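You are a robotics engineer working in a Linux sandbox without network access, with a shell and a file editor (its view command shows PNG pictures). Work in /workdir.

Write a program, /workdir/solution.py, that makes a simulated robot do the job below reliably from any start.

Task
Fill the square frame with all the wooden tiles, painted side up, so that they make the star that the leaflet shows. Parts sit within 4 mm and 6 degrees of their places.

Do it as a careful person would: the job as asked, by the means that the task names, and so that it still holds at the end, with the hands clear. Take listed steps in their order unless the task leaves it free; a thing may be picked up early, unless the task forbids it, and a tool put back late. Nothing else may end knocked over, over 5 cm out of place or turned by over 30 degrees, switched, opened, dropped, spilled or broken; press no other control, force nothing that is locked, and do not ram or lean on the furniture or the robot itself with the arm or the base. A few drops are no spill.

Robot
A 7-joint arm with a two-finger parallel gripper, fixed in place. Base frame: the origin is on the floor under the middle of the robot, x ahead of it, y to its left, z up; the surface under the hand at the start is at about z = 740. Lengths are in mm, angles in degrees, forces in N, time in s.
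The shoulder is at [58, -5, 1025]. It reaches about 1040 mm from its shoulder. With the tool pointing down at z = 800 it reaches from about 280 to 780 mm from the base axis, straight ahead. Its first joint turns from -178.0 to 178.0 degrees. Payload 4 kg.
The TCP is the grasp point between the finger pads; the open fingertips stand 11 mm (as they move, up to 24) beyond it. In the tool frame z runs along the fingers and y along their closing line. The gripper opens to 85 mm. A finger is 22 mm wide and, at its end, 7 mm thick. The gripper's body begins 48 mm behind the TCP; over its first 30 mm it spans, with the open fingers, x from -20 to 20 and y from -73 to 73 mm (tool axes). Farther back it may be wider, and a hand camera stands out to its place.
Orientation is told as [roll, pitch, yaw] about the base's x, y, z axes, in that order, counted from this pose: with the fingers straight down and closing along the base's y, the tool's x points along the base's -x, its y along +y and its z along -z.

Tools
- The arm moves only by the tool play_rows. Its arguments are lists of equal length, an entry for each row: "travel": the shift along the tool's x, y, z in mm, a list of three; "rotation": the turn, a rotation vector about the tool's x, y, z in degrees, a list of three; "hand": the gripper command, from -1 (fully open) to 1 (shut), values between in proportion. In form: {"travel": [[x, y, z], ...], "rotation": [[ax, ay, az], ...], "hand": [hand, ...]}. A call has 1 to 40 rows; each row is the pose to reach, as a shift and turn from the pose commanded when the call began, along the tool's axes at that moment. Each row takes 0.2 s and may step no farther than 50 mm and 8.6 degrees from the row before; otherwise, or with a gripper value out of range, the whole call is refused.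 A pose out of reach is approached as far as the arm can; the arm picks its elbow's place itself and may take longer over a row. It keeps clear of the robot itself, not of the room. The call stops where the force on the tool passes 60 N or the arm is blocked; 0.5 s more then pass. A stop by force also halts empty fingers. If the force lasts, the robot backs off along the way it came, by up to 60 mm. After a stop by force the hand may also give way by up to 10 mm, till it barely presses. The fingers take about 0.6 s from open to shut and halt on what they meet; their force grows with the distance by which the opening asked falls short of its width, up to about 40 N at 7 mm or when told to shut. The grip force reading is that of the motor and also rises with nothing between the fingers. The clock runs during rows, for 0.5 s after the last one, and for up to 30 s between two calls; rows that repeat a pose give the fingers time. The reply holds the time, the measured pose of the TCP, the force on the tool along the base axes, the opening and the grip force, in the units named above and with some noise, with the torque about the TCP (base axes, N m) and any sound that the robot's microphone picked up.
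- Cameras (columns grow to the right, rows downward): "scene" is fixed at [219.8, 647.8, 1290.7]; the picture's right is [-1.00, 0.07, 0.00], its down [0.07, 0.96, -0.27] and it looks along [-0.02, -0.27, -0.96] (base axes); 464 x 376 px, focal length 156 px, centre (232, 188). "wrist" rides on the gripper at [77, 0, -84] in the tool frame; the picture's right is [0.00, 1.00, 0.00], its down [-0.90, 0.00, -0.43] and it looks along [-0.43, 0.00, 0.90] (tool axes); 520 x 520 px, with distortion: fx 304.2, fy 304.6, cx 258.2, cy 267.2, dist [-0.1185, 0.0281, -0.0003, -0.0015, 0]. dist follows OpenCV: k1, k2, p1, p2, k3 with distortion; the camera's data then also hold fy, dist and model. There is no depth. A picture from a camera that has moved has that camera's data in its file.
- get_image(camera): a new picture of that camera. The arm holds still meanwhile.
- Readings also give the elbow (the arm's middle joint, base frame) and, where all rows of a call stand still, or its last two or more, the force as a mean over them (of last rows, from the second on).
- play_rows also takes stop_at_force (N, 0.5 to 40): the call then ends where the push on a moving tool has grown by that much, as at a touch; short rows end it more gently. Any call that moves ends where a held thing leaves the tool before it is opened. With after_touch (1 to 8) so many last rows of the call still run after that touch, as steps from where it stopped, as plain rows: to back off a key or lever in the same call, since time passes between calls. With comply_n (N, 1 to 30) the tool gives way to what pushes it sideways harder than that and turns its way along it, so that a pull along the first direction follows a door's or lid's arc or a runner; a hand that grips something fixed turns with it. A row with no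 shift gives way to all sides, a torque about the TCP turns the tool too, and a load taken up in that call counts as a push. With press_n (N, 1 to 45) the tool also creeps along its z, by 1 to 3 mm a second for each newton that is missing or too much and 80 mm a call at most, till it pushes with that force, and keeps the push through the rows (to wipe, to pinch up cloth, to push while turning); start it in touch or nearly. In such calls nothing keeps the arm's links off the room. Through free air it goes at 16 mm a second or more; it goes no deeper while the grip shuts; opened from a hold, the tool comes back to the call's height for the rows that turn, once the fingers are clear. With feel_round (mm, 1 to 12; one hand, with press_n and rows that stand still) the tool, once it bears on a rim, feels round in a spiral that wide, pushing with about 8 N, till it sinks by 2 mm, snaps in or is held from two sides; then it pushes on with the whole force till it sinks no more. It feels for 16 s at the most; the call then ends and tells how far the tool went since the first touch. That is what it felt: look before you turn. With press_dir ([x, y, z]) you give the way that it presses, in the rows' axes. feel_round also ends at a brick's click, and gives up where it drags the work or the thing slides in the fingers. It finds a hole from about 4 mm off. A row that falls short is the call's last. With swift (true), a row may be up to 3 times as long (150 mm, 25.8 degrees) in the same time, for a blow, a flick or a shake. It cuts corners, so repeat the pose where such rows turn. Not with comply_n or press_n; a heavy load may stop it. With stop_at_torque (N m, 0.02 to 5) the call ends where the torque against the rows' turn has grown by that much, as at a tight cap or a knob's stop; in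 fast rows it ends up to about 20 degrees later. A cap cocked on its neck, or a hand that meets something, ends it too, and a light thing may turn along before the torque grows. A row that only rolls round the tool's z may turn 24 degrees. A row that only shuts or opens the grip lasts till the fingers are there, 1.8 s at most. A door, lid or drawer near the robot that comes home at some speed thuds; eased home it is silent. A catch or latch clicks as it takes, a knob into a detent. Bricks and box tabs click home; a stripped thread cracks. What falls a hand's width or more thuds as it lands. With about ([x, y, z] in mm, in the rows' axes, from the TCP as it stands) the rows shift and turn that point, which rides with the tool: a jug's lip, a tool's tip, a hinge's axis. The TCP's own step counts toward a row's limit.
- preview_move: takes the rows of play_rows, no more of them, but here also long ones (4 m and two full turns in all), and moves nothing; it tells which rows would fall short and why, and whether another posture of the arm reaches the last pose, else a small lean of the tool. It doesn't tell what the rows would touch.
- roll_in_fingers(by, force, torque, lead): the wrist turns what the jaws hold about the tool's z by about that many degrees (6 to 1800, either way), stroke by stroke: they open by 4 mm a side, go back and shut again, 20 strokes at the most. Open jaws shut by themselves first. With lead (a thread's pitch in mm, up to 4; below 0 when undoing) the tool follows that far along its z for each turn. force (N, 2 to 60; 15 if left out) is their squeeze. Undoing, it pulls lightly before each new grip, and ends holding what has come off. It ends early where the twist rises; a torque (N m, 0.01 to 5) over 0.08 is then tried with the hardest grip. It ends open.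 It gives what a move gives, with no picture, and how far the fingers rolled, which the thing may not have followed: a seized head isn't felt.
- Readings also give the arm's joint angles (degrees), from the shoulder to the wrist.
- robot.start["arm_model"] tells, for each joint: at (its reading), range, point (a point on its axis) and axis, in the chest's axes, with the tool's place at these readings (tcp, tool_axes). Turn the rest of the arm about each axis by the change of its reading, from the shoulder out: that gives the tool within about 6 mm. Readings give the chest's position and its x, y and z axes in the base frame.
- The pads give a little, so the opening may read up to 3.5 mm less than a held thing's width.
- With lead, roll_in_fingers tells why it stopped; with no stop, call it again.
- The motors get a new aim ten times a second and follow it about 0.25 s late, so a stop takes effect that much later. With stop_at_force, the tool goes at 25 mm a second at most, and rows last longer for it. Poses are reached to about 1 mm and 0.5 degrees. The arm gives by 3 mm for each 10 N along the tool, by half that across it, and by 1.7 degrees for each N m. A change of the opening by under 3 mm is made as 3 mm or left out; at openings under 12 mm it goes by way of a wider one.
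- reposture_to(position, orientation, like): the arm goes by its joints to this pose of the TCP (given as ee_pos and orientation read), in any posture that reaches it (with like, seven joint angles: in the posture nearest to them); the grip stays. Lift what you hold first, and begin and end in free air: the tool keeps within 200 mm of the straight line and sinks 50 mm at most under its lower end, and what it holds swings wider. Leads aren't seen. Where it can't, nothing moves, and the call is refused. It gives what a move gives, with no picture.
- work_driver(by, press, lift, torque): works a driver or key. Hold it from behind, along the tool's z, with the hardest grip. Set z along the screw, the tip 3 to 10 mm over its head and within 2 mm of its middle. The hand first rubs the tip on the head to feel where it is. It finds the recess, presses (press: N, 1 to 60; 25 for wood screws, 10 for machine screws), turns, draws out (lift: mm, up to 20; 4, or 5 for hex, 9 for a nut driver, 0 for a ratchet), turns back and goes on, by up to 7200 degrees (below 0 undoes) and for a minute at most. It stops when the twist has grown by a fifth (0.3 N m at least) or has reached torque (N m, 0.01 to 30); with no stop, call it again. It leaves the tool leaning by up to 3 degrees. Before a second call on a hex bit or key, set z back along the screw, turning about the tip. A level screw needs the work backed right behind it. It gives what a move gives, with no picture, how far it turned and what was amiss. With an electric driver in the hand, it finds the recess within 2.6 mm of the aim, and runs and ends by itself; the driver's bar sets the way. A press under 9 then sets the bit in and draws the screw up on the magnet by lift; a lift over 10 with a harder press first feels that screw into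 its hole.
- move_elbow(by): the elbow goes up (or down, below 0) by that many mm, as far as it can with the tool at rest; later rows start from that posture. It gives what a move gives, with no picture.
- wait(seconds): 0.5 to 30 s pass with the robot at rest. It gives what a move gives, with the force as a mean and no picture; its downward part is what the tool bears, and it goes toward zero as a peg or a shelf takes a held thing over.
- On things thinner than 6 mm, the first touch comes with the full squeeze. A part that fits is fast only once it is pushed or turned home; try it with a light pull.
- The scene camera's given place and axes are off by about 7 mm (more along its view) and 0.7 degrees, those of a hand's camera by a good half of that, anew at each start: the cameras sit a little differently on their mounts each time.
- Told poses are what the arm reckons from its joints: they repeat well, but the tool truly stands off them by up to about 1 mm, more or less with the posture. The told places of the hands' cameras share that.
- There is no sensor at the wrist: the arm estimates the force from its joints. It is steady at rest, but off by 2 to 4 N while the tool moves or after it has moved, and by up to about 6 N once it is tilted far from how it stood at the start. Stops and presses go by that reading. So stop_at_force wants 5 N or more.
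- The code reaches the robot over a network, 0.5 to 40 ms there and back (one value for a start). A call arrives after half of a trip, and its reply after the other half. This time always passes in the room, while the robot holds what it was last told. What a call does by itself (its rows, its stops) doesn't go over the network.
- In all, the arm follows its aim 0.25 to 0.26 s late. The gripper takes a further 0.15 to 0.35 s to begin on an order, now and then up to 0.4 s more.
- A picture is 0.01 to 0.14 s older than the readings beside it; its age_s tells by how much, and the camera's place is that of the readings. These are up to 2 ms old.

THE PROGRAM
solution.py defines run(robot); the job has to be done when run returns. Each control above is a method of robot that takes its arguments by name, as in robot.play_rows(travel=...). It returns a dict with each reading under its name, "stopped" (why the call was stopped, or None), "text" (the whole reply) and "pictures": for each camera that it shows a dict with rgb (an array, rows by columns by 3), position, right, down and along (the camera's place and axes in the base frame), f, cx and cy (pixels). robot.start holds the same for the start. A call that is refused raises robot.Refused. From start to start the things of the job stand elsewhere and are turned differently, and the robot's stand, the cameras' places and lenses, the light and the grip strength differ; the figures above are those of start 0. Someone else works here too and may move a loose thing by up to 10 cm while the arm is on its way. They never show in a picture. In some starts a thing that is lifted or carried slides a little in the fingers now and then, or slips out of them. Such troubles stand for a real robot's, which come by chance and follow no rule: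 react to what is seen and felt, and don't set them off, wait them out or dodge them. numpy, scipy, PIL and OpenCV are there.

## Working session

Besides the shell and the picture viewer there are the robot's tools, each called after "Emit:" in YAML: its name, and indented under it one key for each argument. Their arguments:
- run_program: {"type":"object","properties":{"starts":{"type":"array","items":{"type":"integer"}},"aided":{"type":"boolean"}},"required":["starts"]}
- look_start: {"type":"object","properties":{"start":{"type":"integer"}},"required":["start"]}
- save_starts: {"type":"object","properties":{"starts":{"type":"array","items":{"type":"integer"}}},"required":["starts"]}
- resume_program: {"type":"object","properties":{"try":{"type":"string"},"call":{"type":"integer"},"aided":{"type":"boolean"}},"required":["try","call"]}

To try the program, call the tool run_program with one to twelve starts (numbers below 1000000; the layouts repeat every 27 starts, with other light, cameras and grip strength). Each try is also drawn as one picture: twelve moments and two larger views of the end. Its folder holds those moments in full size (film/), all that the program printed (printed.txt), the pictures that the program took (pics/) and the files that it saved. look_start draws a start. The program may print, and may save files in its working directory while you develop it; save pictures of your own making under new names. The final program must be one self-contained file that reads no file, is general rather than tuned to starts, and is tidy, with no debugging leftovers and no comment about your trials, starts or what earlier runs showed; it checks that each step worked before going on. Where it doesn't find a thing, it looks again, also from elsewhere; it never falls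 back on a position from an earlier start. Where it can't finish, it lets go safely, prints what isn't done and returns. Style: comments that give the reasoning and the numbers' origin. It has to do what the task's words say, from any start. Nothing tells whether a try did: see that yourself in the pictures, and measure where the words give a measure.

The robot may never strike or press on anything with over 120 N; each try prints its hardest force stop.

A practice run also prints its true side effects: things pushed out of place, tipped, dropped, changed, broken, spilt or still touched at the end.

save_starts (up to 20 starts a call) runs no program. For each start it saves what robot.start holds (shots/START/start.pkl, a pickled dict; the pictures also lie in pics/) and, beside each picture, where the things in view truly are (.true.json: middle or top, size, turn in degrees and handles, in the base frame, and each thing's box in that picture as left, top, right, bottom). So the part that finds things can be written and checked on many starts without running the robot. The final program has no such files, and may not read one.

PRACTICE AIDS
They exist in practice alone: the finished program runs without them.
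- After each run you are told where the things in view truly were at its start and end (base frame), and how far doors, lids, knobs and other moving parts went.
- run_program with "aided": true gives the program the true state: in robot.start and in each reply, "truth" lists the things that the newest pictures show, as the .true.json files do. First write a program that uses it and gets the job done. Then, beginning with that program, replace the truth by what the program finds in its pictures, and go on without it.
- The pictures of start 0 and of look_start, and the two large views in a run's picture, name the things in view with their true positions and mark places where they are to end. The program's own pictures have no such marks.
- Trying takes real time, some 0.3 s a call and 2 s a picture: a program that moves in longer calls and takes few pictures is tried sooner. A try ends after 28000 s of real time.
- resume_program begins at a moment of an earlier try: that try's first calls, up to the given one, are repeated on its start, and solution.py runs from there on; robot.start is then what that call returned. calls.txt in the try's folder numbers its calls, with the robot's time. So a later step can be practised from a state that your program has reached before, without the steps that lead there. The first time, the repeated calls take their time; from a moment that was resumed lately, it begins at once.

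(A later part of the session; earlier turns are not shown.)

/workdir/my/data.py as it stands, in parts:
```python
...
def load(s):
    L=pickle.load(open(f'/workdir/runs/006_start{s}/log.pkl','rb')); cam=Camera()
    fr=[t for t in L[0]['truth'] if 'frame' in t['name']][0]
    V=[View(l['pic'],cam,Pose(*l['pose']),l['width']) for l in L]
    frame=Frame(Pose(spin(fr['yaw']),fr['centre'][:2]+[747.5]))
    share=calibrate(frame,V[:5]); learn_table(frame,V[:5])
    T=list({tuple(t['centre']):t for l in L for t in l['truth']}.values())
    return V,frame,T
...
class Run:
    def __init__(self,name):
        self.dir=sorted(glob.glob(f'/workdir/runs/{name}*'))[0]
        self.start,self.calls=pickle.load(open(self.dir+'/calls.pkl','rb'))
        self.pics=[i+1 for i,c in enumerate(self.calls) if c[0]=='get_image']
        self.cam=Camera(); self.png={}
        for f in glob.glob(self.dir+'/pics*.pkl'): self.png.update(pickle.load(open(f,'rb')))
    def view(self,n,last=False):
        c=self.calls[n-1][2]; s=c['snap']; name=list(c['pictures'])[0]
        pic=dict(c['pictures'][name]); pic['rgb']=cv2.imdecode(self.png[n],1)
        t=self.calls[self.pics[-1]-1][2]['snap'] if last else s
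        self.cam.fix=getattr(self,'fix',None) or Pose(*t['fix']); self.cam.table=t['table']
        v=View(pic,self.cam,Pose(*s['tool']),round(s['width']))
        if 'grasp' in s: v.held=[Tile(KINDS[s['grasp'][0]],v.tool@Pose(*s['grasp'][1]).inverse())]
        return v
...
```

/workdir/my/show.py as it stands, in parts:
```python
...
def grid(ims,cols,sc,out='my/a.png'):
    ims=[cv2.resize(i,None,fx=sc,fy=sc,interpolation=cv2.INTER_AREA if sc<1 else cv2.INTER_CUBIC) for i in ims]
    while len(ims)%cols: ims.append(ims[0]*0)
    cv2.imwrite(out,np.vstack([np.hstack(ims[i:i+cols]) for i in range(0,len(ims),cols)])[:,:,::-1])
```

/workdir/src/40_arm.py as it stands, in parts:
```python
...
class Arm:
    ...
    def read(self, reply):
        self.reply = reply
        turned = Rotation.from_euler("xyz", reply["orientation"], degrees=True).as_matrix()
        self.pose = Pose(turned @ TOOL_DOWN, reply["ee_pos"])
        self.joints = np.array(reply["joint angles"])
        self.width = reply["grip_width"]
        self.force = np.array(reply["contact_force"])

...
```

Emit:
run_program:
  starts: [85,221,2,215]

```text
start 85: the program ran to its end; ended at 6209 s after 2057 calls; force stops 0; side effects: none; picture: runs/018_start85/film.png
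truly, at the start (base frame, mm): square tile frame middle [423.0, 465.0, 748.0], turned -45.0 degrees; square tile middle [24.0, 647.0, 764.0], turned -63.0 degrees; square tile middle [298.0, 619.0, 764.0], turned -38.0 degrees; square tile middle [578.0, 120.0, 764.0], turned -52.0 degrees; square tile middle [621.0, 334.0, 764.0], turned -168.0 degrees; triangle tile middle [226.0, 476.0, 764.0], turned -107.0 degrees; triangle tile middle [228.0, 683.0, 764.0], turned 112.0 degrees; triangle tile middle [569.0, 233.0, 764.0], turned 40.0 degrees; triangle tile middle [770.0, 218.0, 756.0], turned 71.0 degrees; diamond tile middle [130.0, 580.0, 766.0], turned -50.0 degrees; diamond tile middle [153.0, 793.0, 766.0], turned -22.0 degrees; diamond tile middle [458.0, 259.0, 766.0], turned -53.0 degrees; diamond tile middle [687.0, 103.0, 756.0], turned 17.0 degrees; diamond tile middle [115.0, 697.0, 769.0], turned -49.0 degrees; diamond tile middle [246.0, 568.0, 769.0], turned -49.0 degrees; diamond tile middle [518.0, 189.0, 769.0], turned -45.0 degrees
truly, at the end (base frame, mm): square tile frame middle [423.0, 465.0, 748.0], turned -45.0 degrees; square tile middle [423.0, 385.0, 755.0], turned -45.0 degrees; square tile middle [344.0, 465.0, 755.0], turned 134.0 degrees; square tile middle [504.0, 465.0, 755.0], turned -45.0 degrees; square tile middle [423.0, 546.0, 755.0], turned -135.0 degrees; triangle tile middle [468.0, 420.0, 755.0], turned -45.0 degrees; triangle tile middle [378.0, 511.0, 755.0], turned 135.0 degrees; triangle tile middle [469.0, 510.0, 755.0], turned 45.0 degrees; triangle tile middle [770.0, 218.0, 756.0], turned 71.0 degrees; diamond tile middle [130.0, 580.0, 766.0], turned -50.0 degrees; diamond tile middle [458.0, 259.0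, 766.0], turned -53.0 degrees; diamond tile middle [687.0, 103.0, 756.0], turned 17.0 degrees; diamond tile middle [246.0, 568.0, 769.0], turned -49.0 degrees; diamond tile middle [518.0, 189.0, 769.0], turned -45.0 degrees; diamond tile middle [513.0, 306.0, 769.0], turned -50.0 degrees; star picture leaflet middle [809.0, 678.0, 873.0], turned -46.0 degrees
Stopped: a white triangle is missing
Not laid: white triangle, yellow diamond, yellow diamond, yellow diamond, yellow diamond, red diamond, red diamond, red diamond, red diamond
t 6209.0 cpu 2578 troubles 21 [189 596] something new lies in the frame|[263 728] the arm did not get there: stopped in row 11: the held thing left the tool; the commanded pose is now the measured one|[346 881] a white triangle is missing|[530 1533] a white triangle is missing|[744 2281] a white triangle is missing|[871 2654] a white triangle is missing|[889 2706] a white triangle is missing|[907 2759] a white triangle is miss

start 221: the program ran to its end; ended at 695 s after 357 calls; force stops 0; side effects: none; picture: runs/018_start221/film.png
truly, at the start (base frame, mm): square tile frame middle [325.0, 504.0, 748.0], turned -45.0 degrees; square tile middle [-64.0, 700.0, 764.0], turned 77.0 degrees; square tile middle [181.0, 687.0, 764.0], turned 79.0 degrees; square tile middle [501.0, 131.0, 764.0], turned 177.0 degrees; square tile middle [499.0, 382.0, 764.0], turned -11.0 degrees; triangle tile middle [67.0, 559.0, 764.0], turned 43.0 degrees; triangle tile middle [145.0, 806.0, 748.0], turned 97.0 degrees; triangle tile middle [509.0, 248.0, 764.0], turned -48.0 degrees; triangle tile middle [640.0, 217.0, 764.0], turned 19.0 degrees; diamond tile middle [14.0, 635.0, 766.0], turned -58.0 degrees;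 diamond tile middle [79.0, 844.0, 766.0], turned -14.0 degrees; diamond tile middle [322.0, 303.0, 764.0], turned 116.0 degrees; diamond tile middle [558.0, 197.0, 766.0], turned -49.0 degrees; diamond tile middle [15.0, 753.0, 769.0], turned -57.0 degrees; diamond tile middle [128.0, 608.0, 769.0], turned -56.0 degrees; diamond tile middle [406.0, 202.0, 769.0], turned -117.0 degrees
truly, at the end (base frame, mm): square tile frame middle [325.0, 504.0, 748.0], turned -45.0 degrees; square tile middle [405.0, 504.0, 755.0], turned 46.0 degrees; square tile middle [244.0, 503.0, 755.0], turned 45.0 degrees; square tile middle [326.0, 423.0, 755.0], turned 135.0 degrees; square tile middle [325.0, 584.0, 755.0], turned -44.0 degrees; triangle tile middle [370.0, 549.0, 755.0], turned 46.0 degrees; triangle tile middle [280.0, 459.0, 755.0], turned -134.0 degrees; triangle tile middle [370.0, 458.0, 755.0], turned -44.0 degrees; triangle tile middle [279.0, 548.0, 755.0], turned 135.0 degrees; diamond tile middle [342.0, 463.0, 758.0], turned -89.0 degrees; diamond tile middle [79.0, 844.0, 766.0], turned -14.0 degrees; diamond tile middle [284.0, 487.0, 758.0], turned -179.0 degrees; diamond tile middle [309.0, 543.0, 758.0], turned -89.0 degrees; diamond tile middle [15.0, 753.0, 769.0], turned -57.0 degrees; diamond tile middle [128.0, 608.0, 769.0], turned -56.0 degrees; diamond tile middle [406.0, 202.0, 769.0], turned -117.0 degrees
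Stopped: no yellow diamond can be taken
Not laid: yellow diamond, red diamond, red diamond, red diamond, red diamond
t 695.1 cpu 92 troubles 21 [147 312] no white triangle can be taken|[153 324] no white triangle can be taken|[159 334] no white triangle can be taken|[165 344] no white triangle can be taken|[171 355] no white triangle can be taken|[177 365] no white triangle can be taken|[272 548] no yellow diamond can be taken|[278 560] no yellow diamond can be taken|[284 570] no yellow diamond can be taken|[290 580] no yellow diamond can

start 2: the program ran to its end; ended at 79 s after 16 calls; force stops 0; side effects: none; picture: runs/018_start2/film.png
truly, at the start (base frame, mm): square tile frame middle [423.0, 465.0, 748.0], turned -45.0 degrees; square tile middle [37.0, 689.0, 759.0], turned 112.0 degrees; square tile middle [363.0, 608.0, 764.0], turned 139.0 degrees; square tile middle [600.0, 92.0, 764.0], turned 11.0 degrees; square tile middle [555.0, 406.0, 759.0], turned -137.0 degrees; triangle tile middle [206.0, 449.0, 753.0], turned 107.0 degrees; triangle tile middle [263.0, 670.0, 764.0], turned 36.0 degrees; triangle tile middle [589.0, 226.0, 764.0], turned 45.0 degrees; triangle tile middle [757.0, 218.0, 764.0], turned -88.0 degrees; diamond tile middle [109.0, 581.0, 766.0], turned -135.0 degrees; diamond tile middle [156.0, 772.0, 766.0], turned 117.0 degrees; diamond tile middle [622.0, 323.0, 766.0], turned 92.0 degrees; diamond tile middle [658.0, 165.0, 766.0], turned -48.0 degrees; diamond tile middle [134.0, 700.0, 769.0], turned -49.0 degrees; diamond tile middle [312.0, 557.0, 769.0], turned 115.0 degrees; diamond tile middle [486.0, 119.0, 756.0], turned 125.0 degrees
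truly, at the end (base frame, mm): square tile frame middle [423.0, 465.0, 748.0], turned -45.0 degrees; square tile middle [37.0, 689.0, 759.0], turned 112.0 degrees; square tile middle [363.0, 608.0, 764.0], turned 139.0 degrees; square tile middle [600.0, 92.0, 764.0], turned 11.0 degrees; square tile middle [555.0, 406.0, 759.0], turned -137.0 degrees; triangle tile middle [206.0, 449.0, 753.0], turned 107.0 degrees; triangle tile middle [263.0, 670.0, 764.0], turned 36.0 degrees; triangle tile middle [589.0, 226.0, 764.0], turned 45.0 degrees; triangle tile middle [757.0, 218.0, 764.0], turned -88.0 degrees; diamond tile middle [109.0, 581.0, 766.0], turned -135.0 degrees; diamond tile middle [156.0, 772.0, 766.0], turned 117.0 degrees; diamond tile middle [622.0, 323.0, 766.0], turned 92.0 degrees; diamond tile middle [658.0, 165.0, 766.0], turned -48.0 degrees; diamond tile middle [134.0, 700.0, 769.0], turned -49.0 degrees; diamond tile middle [312.0, 557.0, 769.0], turned 115.0 degrees; diamond tile middle [486.0, 119.0, 756.0], turned 125.0 degrees
Stopped: the frame was not found
Not laid: green square, green square, green square, green square, white triangle, white triangle, white triangle, white triangle, yellow diamond, yellow diamond, yellow diamond, yellow diamond, red diamond, red diamond, red diamond, red diamond
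t 79.2 cpu 57 troubles 0

start 215: the program ran to its end; ended at 71 s after 14 calls; force stops 0; side effects: none; picture: runs/018_start215/film.png
truly, at the start (base frame, mm): square tile frame middle [352.0, 536.0, 748.0], turned -45.0 degrees; square tile middle [-1.0, 716.0, 764.0], turned 39.0 degrees; square tile middle [259.0, 682.0, 764.0], turned -113.0 degrees; square tile middle [565.0, 151.0, 764.0], turned 17.0 degrees; square tile middle [487.0, 391.0, 764.0], turned -25.0 degrees; triangle tile middle [529.0, 278.0, 764.0], turned 60.0 degrees; triangle tile middle [672.0, 309.0, 764.0], turned 165.0 degrees; diamond tile middle [49.0, 637.0, 766.0], turned -122.0 degrees; diamond tile middle [112.0, 822.0, 766.0], turned -45.0 degrees; diamond tile middle [416.0, 264.0, 766.0], turned -33.0 degrees; diamond tile middle [612.0, 238.0, 766.0], turned -32.0 degrees; diamond tile middle [61.0, 771.0, 769.0], turned -49.0 degrees; diamond tile middle [209.0, 612.0, 769.0], turned -76.0 degrees; diamond tile middle [496.0, 219.0, 769.0], turned -25.0 degrees; diamond tile middle [451.0, 327.0, 769.0], turned -30.0 degrees; mosaic board middle [532.0, 283.0, 748.0], turned -29.0 degrees
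truly, at the end (base frame, mm): square tile frame middle [352.0, 536.0, 748.0], turned -45.0 degrees; square tile middle [-1.0, 716.0, 764.0], turned 39.0 degrees; square tile middle [259.0, 682.0, 764.0], turned -113.0 degrees; square tile middle [565.0, 151.0, 764.0], turned 17.0 degrees; square tile middle [487.0, 391.0, 764.0], turned -25.0 degrees; triangle tile middle [220.0, 765.0, 764.0], turned -93.0 degrees; triangle tile middle [529.0, 278.0, 764.0], turned 60.0 degrees; triangle tile middle [672.0, 309.0, 764.0], turned 165.0 degrees; diamond tile middle [49.0, 637.0, 766.0], turned -122.0 degrees; diamond tile middle [112.0, 822.0, 766.0], turned -45.0 degrees; diamond tile middle [416.0, 264.0, 766.0], turned -33.0 degrees; diamond tile middle [612.0, 238.0, 766.0], turned -32.0 degrees; diamond tile middle [61.0, 771.0, 769.0], turned -49.0 degrees; diamond tile middle [209.0, 612.0, 769.0], turned -76.0 degrees; diamond tile middle [496.0, 219.0, 769.0], turned -25.0 degrees; diamond tile middle [451.0, 327.0, 769.0], turned -30.0 degrees
Stopped: the frame was not found
Not laid: green square, green square, green square, green square, white triangle, white triangle, white triangle, white triangle, yellow diamond, yellow diamond, yellow diamond, yellow diamond, red diamond, red diamond, red diamond, red diamond
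t 71.3 cpu 57 troubles 0
```

```bash
cd /workdir; cat runs/018_start2/log.txt; cat runs/018_start215/log.txt; head -30 runs/018_start221/log.txt;  head -24 runs/018_start85/log.txt; python3 - <<'E'
exec(open('my/data.py').read())
ims=[]
for name in ('018_start2/','018_start215'):
    r=Run(name)
    for n in r.pics[1:7]: ims.append(r.view(n).rgb)
grid(ims,4,.65,'my/a.png')
E
```

```text
[5 10] frame? 0.42 0.13 [597. 213. 749.]
[5 10] frame? 0.34 0.19 [560. 138. 738.]
[5 10] frame? 0.27 0.07 [636. 143. 751.]
[7 22] frame? 0.36 0.15 [ 229. -163.  754.]
[7 22] frame? 0.32 0.16 [336. 109. 753.]
[7 22] frame? 0.29 0.19 [536.  92. 741.]
[9 34] frame? 0.47 0.13 [546. 219. 741.]
[9 34] frame? 0.38 0.31 [561. 147. 739.]
[9 34] frame? 0.37 0.25 [481. 164. 753.]
[11 45] frame? 0.44 0.23 [561. 142. 745.]
[11 45] frame? 0.42 0.17 [590. 231. 743.]
[11 45] frame? 0.41 0.14 [250.  58. 752.]
[13 57] frame? 0.45 0.19 [590. 326. 753.]
[13 57] frame? 0.44 0.19 [583. 235. 755.]
[13 57] frame? 0.4 0.17 [483. 273. 743.]
[15 69] frame? 0.52 0.2 [537. 210. 742.]
[15 69] frame? 0.44 0.19 [558. 270. 751.]
[15 69] frame? 0.41 0.29 [563. 342. 739.]
[3 1] frame? 0.45 0.13 [772.  50. 750.]
[3 1] frame? 0.42 0.13 [431. 387. 741.]
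[3 1] frame? 0.4 0.16 [526. 274. 748.]
[5 13] frame? 0.43 0.09 [525. 284. 746.]
[5 13] frame? 0.39 0.12 [437. 207. 751.]
[5 13] frame? 0.35 0.15 [593. 288. 747.]
[7 25] frame? 0.5 0.13 [185. 267. 750.]
[7 25] frame? 0.46 0.13 [459. 226. 748.]
[7 25] frame? 0.28 0.19 [315. 119. 748.]
[9 37] frame? 0.47 0.33 [300. 473. 749.]
[9 37] frame? 0.42 0.12 [438. 198. 744.]
[9 37] frame? 0.42 0.19 [529. 266. 745.]
[11 49] frame? 0.48 0.27 [425. 337. 750.]
[11 49] frame? 0.43 0.21 [470. 250. 741.]
[11 49] frame? 0.42 0.19 [528. 267. 745.]
[13 61] frame? 0.42 0.25 [451. 238. 762.]
[13 61] frame? 0.42 0.2 [521. 269. 746.]
[13 61] frame? 0.4 0.18 [393. 315. 746.]
[3 1] frame? 0.49 0.09 [377. 362. 743.]
[3 1] frame? 0.41 0.11 [388. 285. 746.]
[3 1] frame? 0.4 0.17 [487. 258. 748.]
[5 13] frame? 0.44 0.11 [483. 259. 750.]
[5 13] frame? 0.38 0.1 [566. 288. 754.]
[5 13] frame? 0.37 0.12 [419. 237. 754.]
[7 25] frame? 0.47 0.09 [381. 359. 738.]
[7 25] frame? 0.42 0.32 [420. 283. 734.]
[7 25] frame? 0.41 0.34 [167. 217. 739.]
[9 37] frame? 0.44 0.16 [331. 216. 754.]
[9 37] frame? 0.42 0.42 [418. 293. 722.]
[9 37] frame? 0.4 0.12 [477. 256. 739.]
[11 49] frame? 0.46 0.67 [346. 478. 750.]
[14 67] frame? 1.0 0.99 [322. 502. 748.]
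[22 82] frame? 1.0 0.99 [322. 502. 748.]
[22 82] camera [0.03 2.64 1.38] frame [324.5 503.3 747.5] 45.8
[42 112] board? 1.21 0.74 [ 71.4 679.  748. ] 128.2
[42 112] board? 1.18 0.67 [493.5 261.5 748. ] 134.4
[42 112] board? 0.85 0.24 [408.6 -58.9 748. ] 135.4
[42 112] leaflet? 1.56 [414. 683. 740.] 26.2
[42 112] tile? red diamond [400. 201. 762.] 5 share 0.94 area 1820 [406.1 200.7 769.5] 0
[42 112] tile? red diamond [ 16. 755. 762.] 5 share 0.92 area 1689 [ 14.3 751.4 769.5] 0
[42 112] tile? red diamond [128. 603. 762.] 5 share 0.84 area 1596 [128.1 606.3 769.5] 0
[42 112] tile? red diamond [423. 327. 762.] 5 share 0.88 area 1555 [428.4 327.2 769.5] 0
[42 112] tile? yellow diamond [ 75. 847. 762.] 4 share 0.94 area 1804 [ 77.7 843.  766.5] 0
[42 112] tile? yellow diamond [557. 193. 762.] 4 share 0.94 area 1628 [557.4 195.9 766.5] 0
[42 112] tile? yellow diamond [ 12. 632. 762.] 5 share 0.92 area 1650 [ 14.3 634.  766.5] 0
[42 112] tile? yellow diamond [321. 300. 762.] 2 share 0.97 area 1399 [321.6 300.8 763.9] 20
[42 112] tile? green square [-66. 699. 762.] 5 share 0.97 area 1771 [-64.4 698.4 764. ] 0
[42 112] tile? green square [497. 384. 762.] 5 share 0.89 area 1778 [498.2 381.7 764. ] 0
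[3 2] frame? 0.41 0.2 [205. 534. 745.]
[3 2] frame? 0.34 0.31 [298.  45. 716.]
[3 2] frame? 0.34 0.28 [588.  36. 746.]
[5 14] frame? 0.66 0.99 [418. 465. 752.]
[7 25] frame? 0.5 0.82 [420. 461. 751.]
[15 40] frame? 0.61 0.95 [421. 461. 751.]
[15 40] camera [2.53 0.7  4.69] frame [422.8 465.2 747.5] 44.6
[35 71] board? 1.18 0.73 [573.7 237.4 748. ] 130.6
[35 71] board? 1.16 0.63 [180.5 632.3 748. ] 135.0
[35 71] board? 0.69 0.18 [ 548.3 -129.7  748. ] 134.9
[35 71] leaflet? 0.96 [ 343. 1025.  740.] 88.7
[35 71] tile? red diamond [514. 187. 762.] 5 share 0.96 area 1723 [517.9 190.1 769.5] 0
[35 71] tile? red diamond [245. 563. 762.] 5 share 0.74 area 1555 [244.8 566.9 769.5] 0
[35 71] tile? red diamond [507. 302. 762.] 5 share 0.72 area 1430 [511.9 306.7 769.5] 0
[35 71] tile? red diamond [113. 704. 762.] 5 share 0.86 area 1641 [115.2 697.5 769.5] 0
[35 71] tile? red diamond [475. 696. 762.] 3 share 0.54 area 118 [478.8 689.5 782.8] 99
[35 71] tile? red diamond [500. 690. 762.] 2 share 0.65 area 100 [478.2 690.7 786.4] 133
[35 71] tile? red diamond [462. 742. 762.] 3 share 0.00 area -720 [498.2 720.8 753.5] 0
[35 71] tile? red diamond [481. 671. 762.] 4 share 0.49 area 69 [471.2 683.9 794.6] 39
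[35 71] tile? red diamond [605. 610. 762.] 2 share 0.36 area 212 [594.3 637.8 779.7] 121
[35 71] tile? yellow diamond [153. 800. 762.] 5 share 0.90 area 1203 [153.6 793.4 766.5] 0
[35 71] tile? yellow diamond [127. 577. 762.] 5 share 0.84 area 1395 [128.4 580.6 766.5] 0
[35 71] tile? yellow diamond [454. 253. 762.] 4 share 0.77 area 1171 [458.5 259.3 766.5] 0
[35 71] tile? yellow diamond [687. 103. 762.] 3 share 0.98 area 1397 [685.6 103.5 756.7] 92Traceback (most recent call last):
  File "<stdin>", line 4, in <module>
  File "<string>", line 36, in __init__
NotADirectoryError: [Errno 20] Not a directory: '/workdir/runs/018_start2/calls.pkl/calls.pkl'
```

View /workdir/my/a.png

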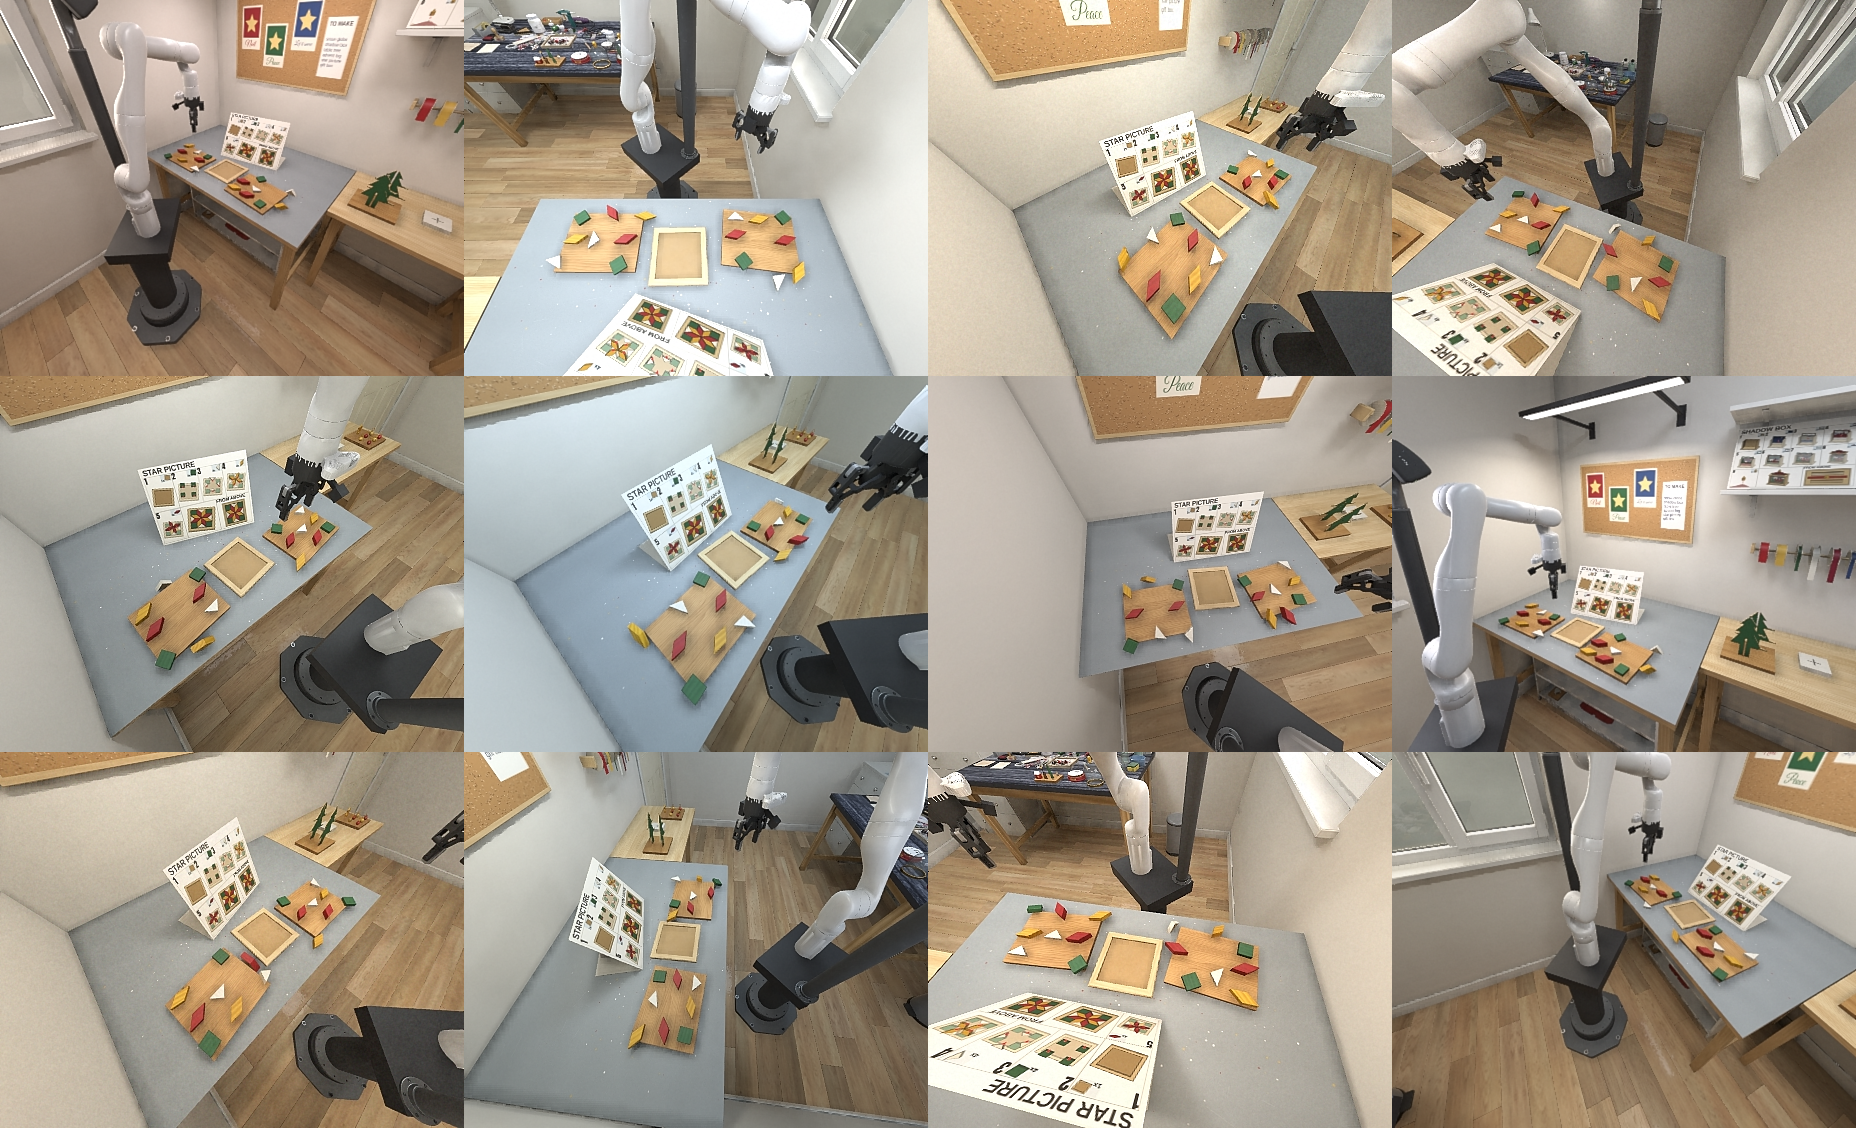

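```bash
cd /workdir; sed -i "s#self.dir=sorted(glob.glob(f'/workdir/runs/{name}\*'))\[0\]#self.dir=sorted(glob.glob(f'/workdir/runs/{name}*'),key=len)[0]#" my/data.py; python3 - <<'E'
exec(open('my/data.py').read())
ims=[]
for name in ('018_start2','018_start215'):
    r=Run(name)
    for n in r.pics[1:7]: ims.append(r.view(n).rgb)
grid(ims,6,.6,'my/a.png')
r=Run('018_start85'); ims=[]
print(r.pics[:24])
for n in r.pics[7:19]:
    v=r.view(n); ims.append(v.rgb)
grid(ims,4,.9,'my/b.png')
E
```

```text
[1, 3, 5, 7, 9, 11, 13, 15, 17, 19, 21, 23, 25, 27, 29, 31, 33, 35, 37, 39, 41, 43, 45, 47]
```

View /workdir/my/a.png

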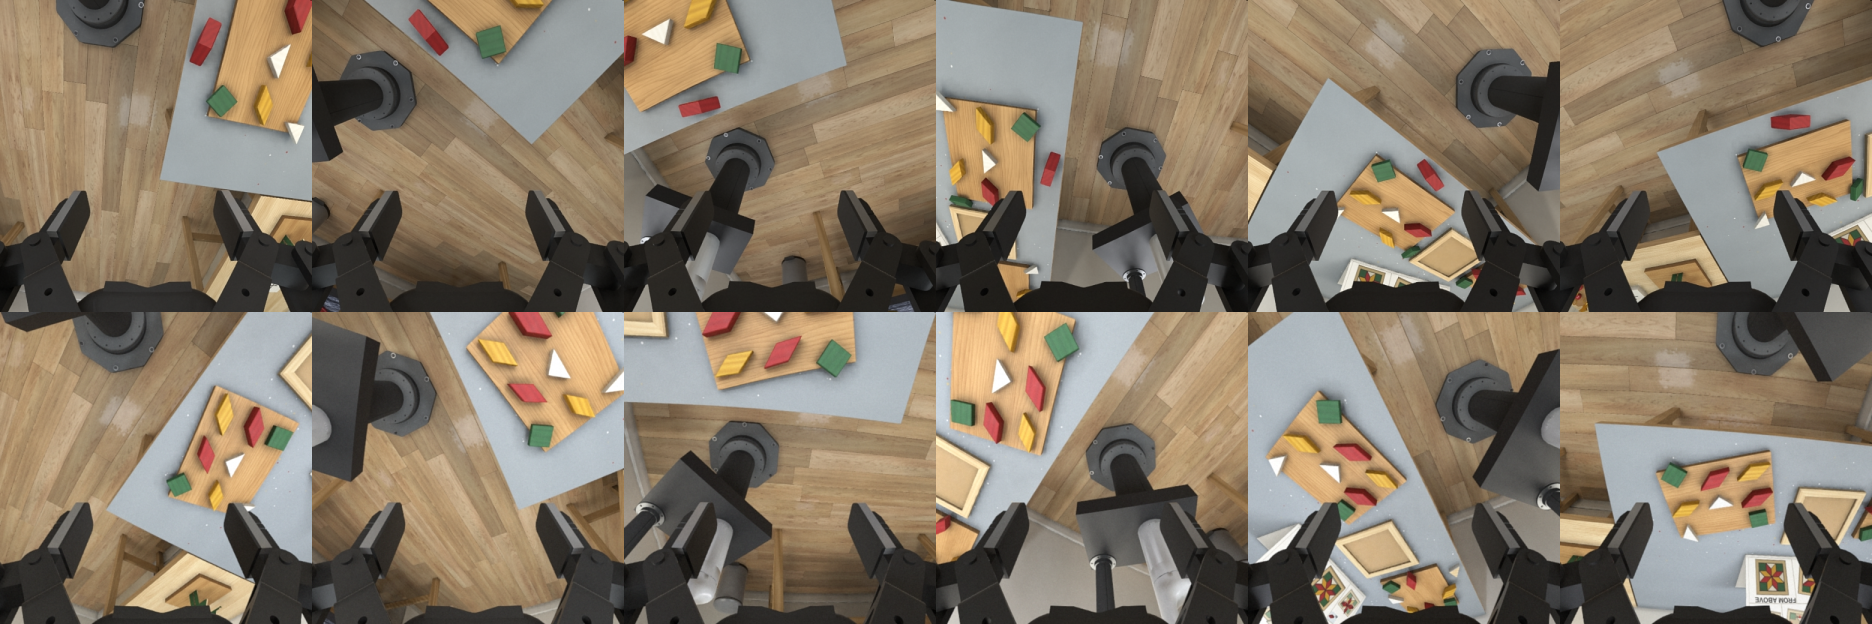

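View /workdir/my/b.png

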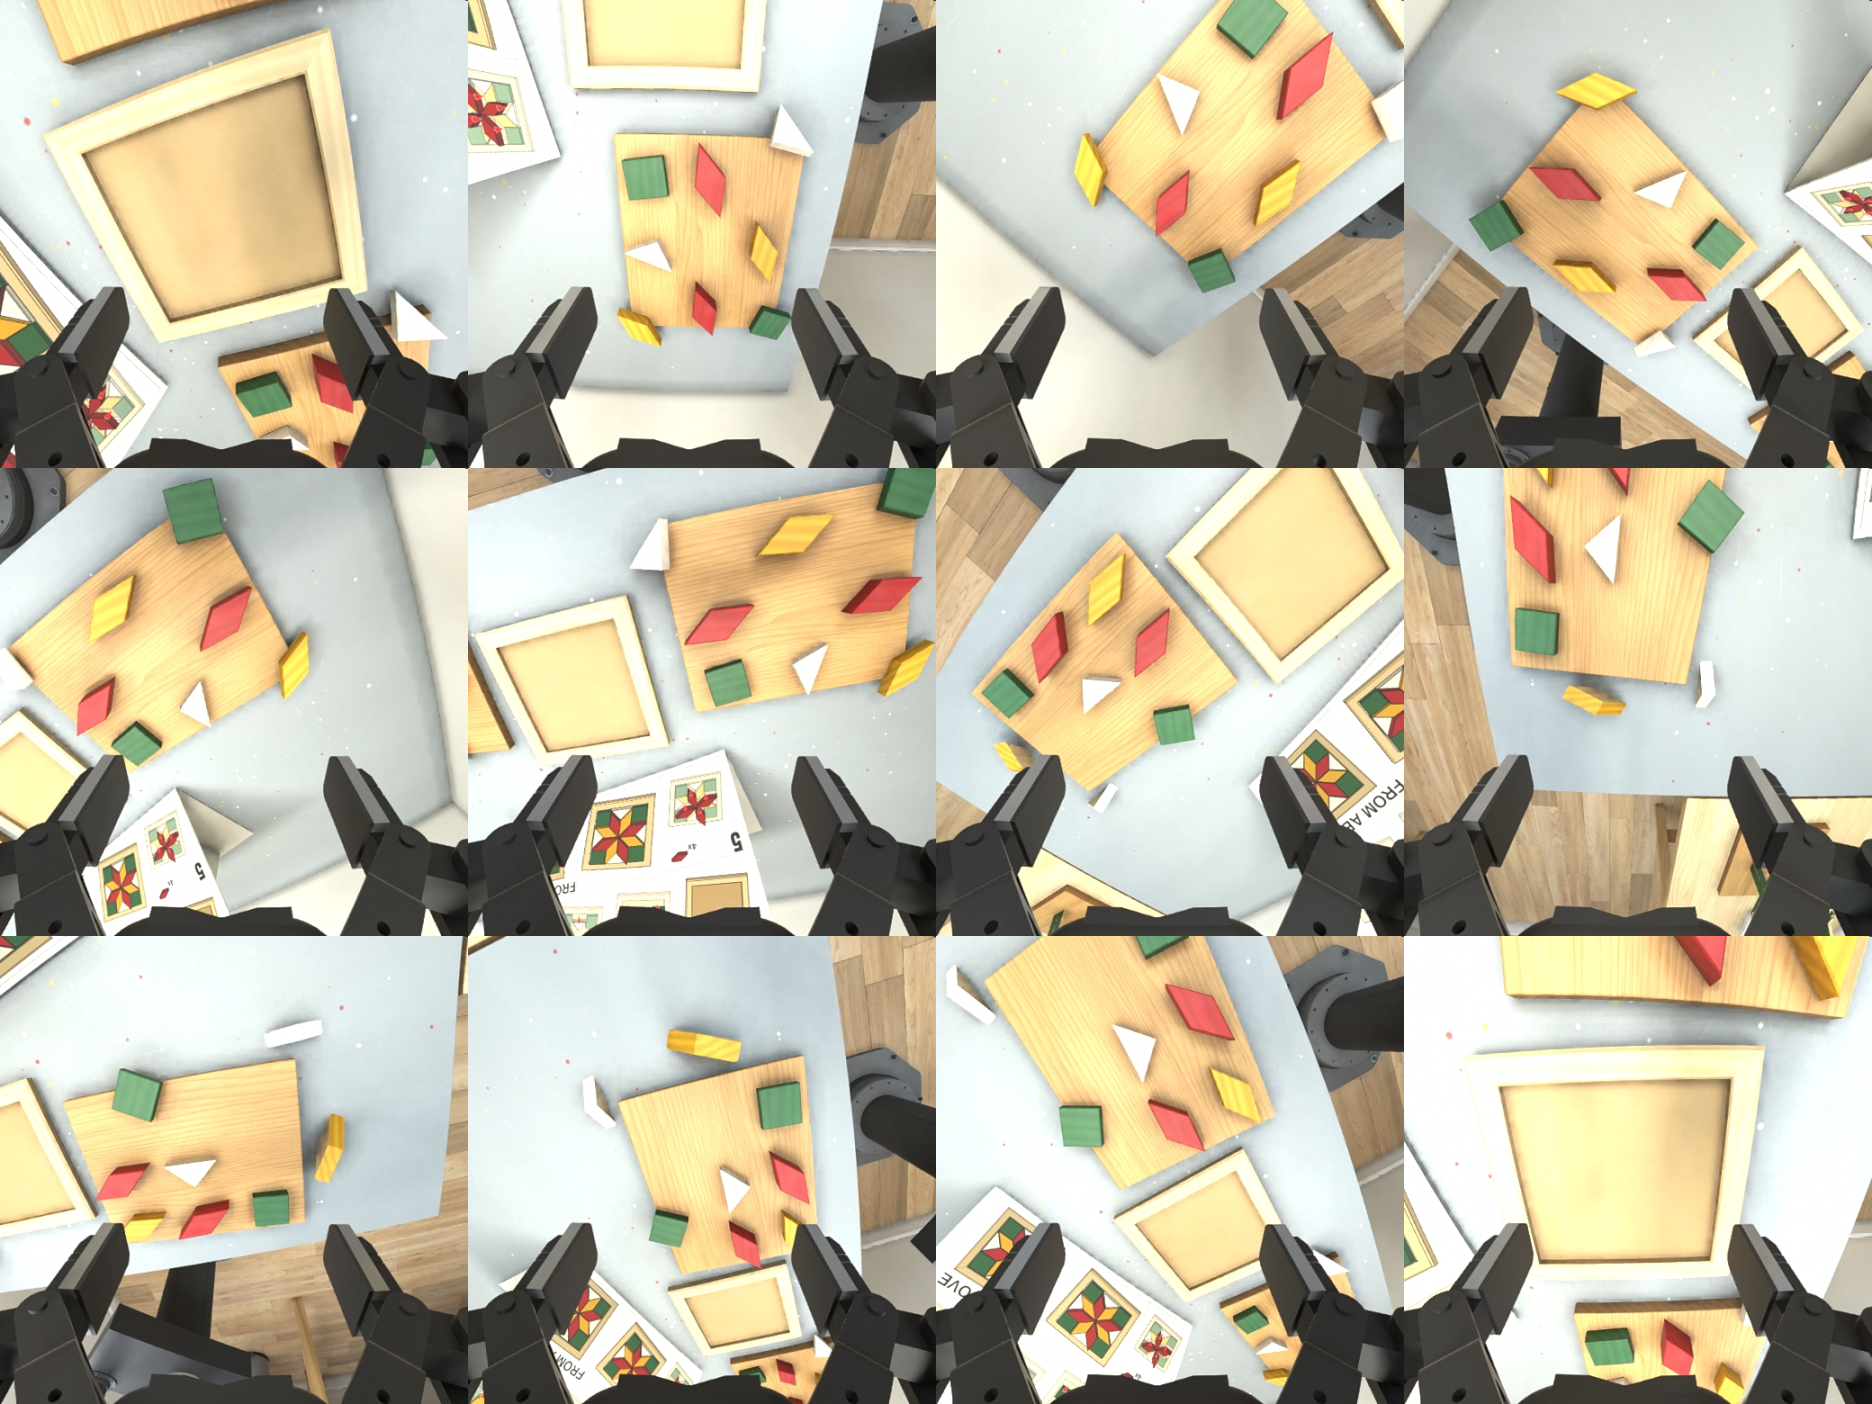

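```bash
cd /workdir; python3 - <<'E'
exec(open('my/data.py').read())
rows=[]
for f in glob.glob('shots/*/start.pkl'):
    n=int(f.split('/')[1]); s=pickle.load(open(f,'rb')); im=s['pictures']['wrist']['rgb']
    pad=np.r_[im[340:370,135:150].reshape(-1,3),im[340:370,380:395].reshape(-1,3)]
    rows.append((np.percentile(im[:320].mean(2),90),n,(im.min(2)>250).mean(),im))
rows.sort(key=lambda r:-r[0])
print([(n,int(b),round(s,2)) for b,n,s,_ in rows])
ims=[]
for b,n,s,im in rows[:12]+rows[-6:]:
    im=im.copy(); cv2.putText(im,str(n),(5,40),0,1.2,(255,0,0),2); ims.append(im)
grid(ims,6,.6,'my/a.png')
for d in sorted(glob.glob('runs/01[0-8]*')):
    try: st,calls=pickle.load(open(d+'/calls.pkl','rb'))
    except Exception as e: continue
    t=[c[2]['snap']['table'] for c in calls if 'snap' in c[2]][-1]
    print(d,(np.exp(t)-4).round())
E
sed -n 24,70p runs/018_start85/log.txt
```

```text
[(85, 243, np.float64(0.03)), (27, 232, np.float64(0.04)), (22, 221, np.float64(0.02)), (223, 209, np.float64(0.02)), (224, 202, np.float64(0.01)), (210, 201, np.float64(0.0)), (228, 199, np.float64(0.0)), (21, 197, np.float64(0.0)), (225, 196, np.float64(0.0)), (26, 195, np.float64(0.0)), (202, 194, np.float64(0.0)), (201, 194, np.float64(0.0)), (235, 193, np.float64(0.0)), (231, 193, np.float64(0.0)), (200, 192, np.float64(0.0)), (10, 191, np.float64(0.0)), (213, 191, np.float64(0.0)), (9, 189, np.float64(0.0)), (207, 188, np.float64(0.0)), (7, 187, np.float64(0.0)), (204, 186, np.float64(0.0)), (219, 185, np.float64(0.0)), (5, 184, np.float64(0.0)), (19, 184, np.float64(0.0)), (215, 182, np.float64(0.0)), (23, 182, np.float64(0.0)), (236, 182, np.float64(0.0)), (12, 181, np.float64(0.0)), (237, 181, np.float64(0.0)), (4, 180, np.float64(0.01)), (218, 179, np.float64(0.0)), (16, 179, np.float64(0.0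)), (25, 179, np.float64(0.0)), (217, 178, np.float64(0.0)), (234, 178, np.float64(0.0)), (8, 177, np.float64(0.0)), (229, 176, np.float64(0.0)), (206, 176, np.float64(0.0)), (203, 176, np.float64(0.0)), (30, 176, np.float64(0.0)), (15, 176, np.float64(0.0)), (227, 174, np.float64(0.0)), (14, 174, np.float64(0.0)), (233, 174, np.float64(0.0)), (1, 173, np.float64(0.0)), (18, 173, np.float64(0.0)), (220, 172, np.float64(0.0)), (3, 171, np.float64(0.0)), (214, 171, np.float64(0.0)), (29, 171, np.float64(0.0)), (24, 170, np.float64(0.0)), (0, 169, np.float64(0.0)), (222, 169, np.float64(0.0)), (212, 169, np.float64(0.0)), (226, 168, np.float64(0.0)), (28, 167, np.float64(0.0)), (13, 163, np.float64(0.0)), (216, 163, np.float64(0.0)), (17, 161, np.float64(0.0)), (238, 160, np.float64(0.0)), (31, 159, np.float64(0.0)), (209, 159, np.float64(0.0)), (208, 158, np.float64(0.0)), (2, 157, np.float64(0.0)), (211, 156, np.float64(0.0)), (230, 155, np.float64(0.0)), (221, 155, np.float64(0.0)), (6, 154, np.float64(0.0)), (232, 152, np.float64(0.0)), (20, 146, np.float64(0.0)), (11, 140, np.float64(0.0)), (205, 128, np.float64(0.0))]
runs/010_start1 [163. 167. 170.]
runs/010_start16 [149. 154. 159.]
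runs/010_start2 [141. 145. 144.]
runs/011_start58 [167. 167. 163.]
runs/011_start64 [146. 154. 156.]
runs/011_start69 [171. 168. 161.]
runs/011_start75 [146. 147. 146.]
runs/011_start76 [114. 119. 122.]
runs/011_start77 [175. 178. 184.]
runs/013_start1 [163. 167. 170.]
runs/013_start3 [148. 156. 161.]
runs/015_start102 [169. 172. 180.]
runs/015_start103 [155. 162. 164.]
runs/015_start105 [162. 163. 164.]
runs/015_start85 [-3. -3. -3.]
runs/015_start91 [160. 165. 171.]
runs/015_start96 [142. 144. 145.]
runs/018_start2 [-3. -3. -3.]
runs/018_start215 [-3. -3. -3.]
runs/018_start221 [155. 155. 157.]
runs/018_start85 [219. 227. 224.]
[35 71] tile? yellow diamond [687. 103. 762.] 3 share 0.98 area 1397 [685.6 103.5 756.7] 92
[35 71] tile? yellow diamond [193. 727. 762.] 5 share 0.00 area -238 [190.6 733.4 752.7] 175
[35 71] tile? yellow diamond [587. 623. 762.] 2 share 0.47 area 48 [589.4 645.9 783.2] 70
[35 71] tile? green square [ 21. 647. 762.] 4 share 0.97 area 1876 [ 23.1 648.1 764. ] 0
[35 71] tile? green square [624. 335. 762.] 5 share 0.99 area 1861 [622.  334.3 764. ] 0
[35 71] tile? green square [576. 120. 762.] 4 share 0.98 area 1739 [577.8 120.3 764. ] 0
[35 71] tile? green square [298. 620. 762.] 5 share 0.76 area 1555 [297.8 619.5 764. ] 0
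[35 71] tile? green square [590. 607. 762.] 3 share 0.51 area 407 [566.3 593.9 770.4] 66
[35 71] tile? green square [604. 588. 762.] 2 share 0.69 area 164 [581.7 574.2 789.2] 112
[35 71] tile? white triangle [409. 464. 762.] 5 share 0.00 area 26 [432.  424.8 748. ] 180
[35 71] tile? white triangle [458. 753. 762.] 3 share 0.43 area 1144 [461.8 782.2 758.8] 99
[35 71] tile? white triangle [448. 432. 762.] 5 share 0.00 area -402 [482.  398.1 750.4] 174
[35 71] tile? white triangle [439. 512. 762.] 5 share 0.13 area 186 [451.5 520.4 754.1] 162
[35 71] tile? white triangle [427. 484. 762.] 5 share 0.06 area 232 [467.1 491.7 759. ] 161
[35 71] tile? white triangle [471. 685. 762.] 4 share 0.48 area 357 [453.2 724.5 755. ] 81
[35 71] tile? white triangle [408. 512. 762.] 5 share 0.08 area 259 [418.8 529.9 754.8] 165
[35 71] tile? white triangle [453. 409. 762.] 5 share 0.09 area 174 [459.1 422.8 754.9] 170
[35 71] tile? white triangle [441. 702. 762.] 5 share 0.27 area 417 [441.5 725.8 751.3] 7
[35 71] tile? white triangle [575. 236. 762.] 5 share 0.97 area 1084 [573.4 237.3 764. ] 0
[35 71] tile? white triangle [226. 687. 762.] 5 share 0.86 area 1066 [226.3 687.7 764. ] 0
[35 71] tile? white triangle [458. 665. 762.] 4 share 0.53 area 252 [445.9 668.4 767.8] 52
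[35 71] tile? white triangle [407. 437. 762.] 5 share 0.11 area 130 [453.9 420.5 758.3] 165
[35 71] tile? white triangle [226. 472. 762.] 3 share 0.46 area 310 [208.1 471.2 756. ] 81
[35 71] tile? white triangle [448. 490. 762.] 5 share 0.07 area 178 [463.8 504.2 748. ] 180
[35 71] tile? white triangle [543. 641. 762.] 2 share 0.57 area 216 [537.5 632.5 762.6] 135
[35 71] tile? white triangle [474. 488. 762.] 5 share 0.07 area 185 [457.9 497.3 774.5] 154
[35 71] tile? white triangle [413. 532. 762.] 5 share 0.07 area 272 [408.3 516.3 755.5] 180
[35 71] tile? white triangle [337. 475. 762.] 5 share 0.20 area 77 [348.6 460.7 789.1] 176
[35 71] tile? white triangle [394. 539. 762.] 5 share 0.05 area 241 [409.3 511.6 767.7] 169
[35 71] tile? white triangle [390. 502. 762.] 5 share 0.07 area 248 [417.  526.5 760.8] 166
[35 71] tile? white triangle [376. 460. 762.] 5 share 0.00 area -205 [347.3 442.4 751.3] 177
[35 71] tile? white triangle [201. 476. 762.] 4 share 0.38 area 243 [208.3 470.  757.2] 80
[41 112] frame share 0.95 0.95 [-0.05 -0.1   0.07  0.   -0.   -0.02]
[41 112] tile? white triangle [426. 472. 762.] 3 share 0.10 area 236 [470.3 478.1 766.9] 160
[41 112] tile? white triangle [468. 482. 762.] 3 share 0.27 area 155 [489.2 487.2 750. ] 169
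[41 112] tile? white triangle [438. 432. 762.] 3 share 0.04 area 232 [445.6 422.6 748. ] 180
[47 125] tile? red diamond [480. 688. 762.] 2 share 0.00 area -712 [490.3 653.5 753.5] 180
[47 125] tile? white triangle [647. 838. 762.] 2 share 0.00 area -616 [655.7 869.6 746.5] 156
[47 125] tile? white triangle [440. 737. 762.] 3 share 0.00 area -351 [445.2 729.5 753.8] 15
[47 125] tile? white triangle [457. 680. 762.] 3 share 0.36 area 225 [476.5 658.3 766.9] 28
[53 139] frame share 0.98 0.98 [ 0.41  0.27 -0.07  0.    0.   -0.03]
[53 139] tile? white triangle [439. 479. 762.] 3 share 0.00 area 90 [423.4 462.4 748. ] 180
[53 139] tile? white triangle [465. 471. 762.] 3 share 0.00 area -294 [490.7 511.3 749.2] 173
[53 139] tile? white triangle [467. 412. 762.] 3 share 0.03 area 112 [453.8 423.  748. ] 180
[59 151] frame share 0.97 0.97 [-0.6   0.02 -0.02  0.   -0.    0.07]
[59 151] tile? red diamond [556. 620. 762.] 2 share 0.00 area -198 [577.2 646.8 753.5] 0
[59 151] tile? red diamond [548. 575. 762.] 2 share 0.00 area -952 [555.8 579.4 753.5] 0
```

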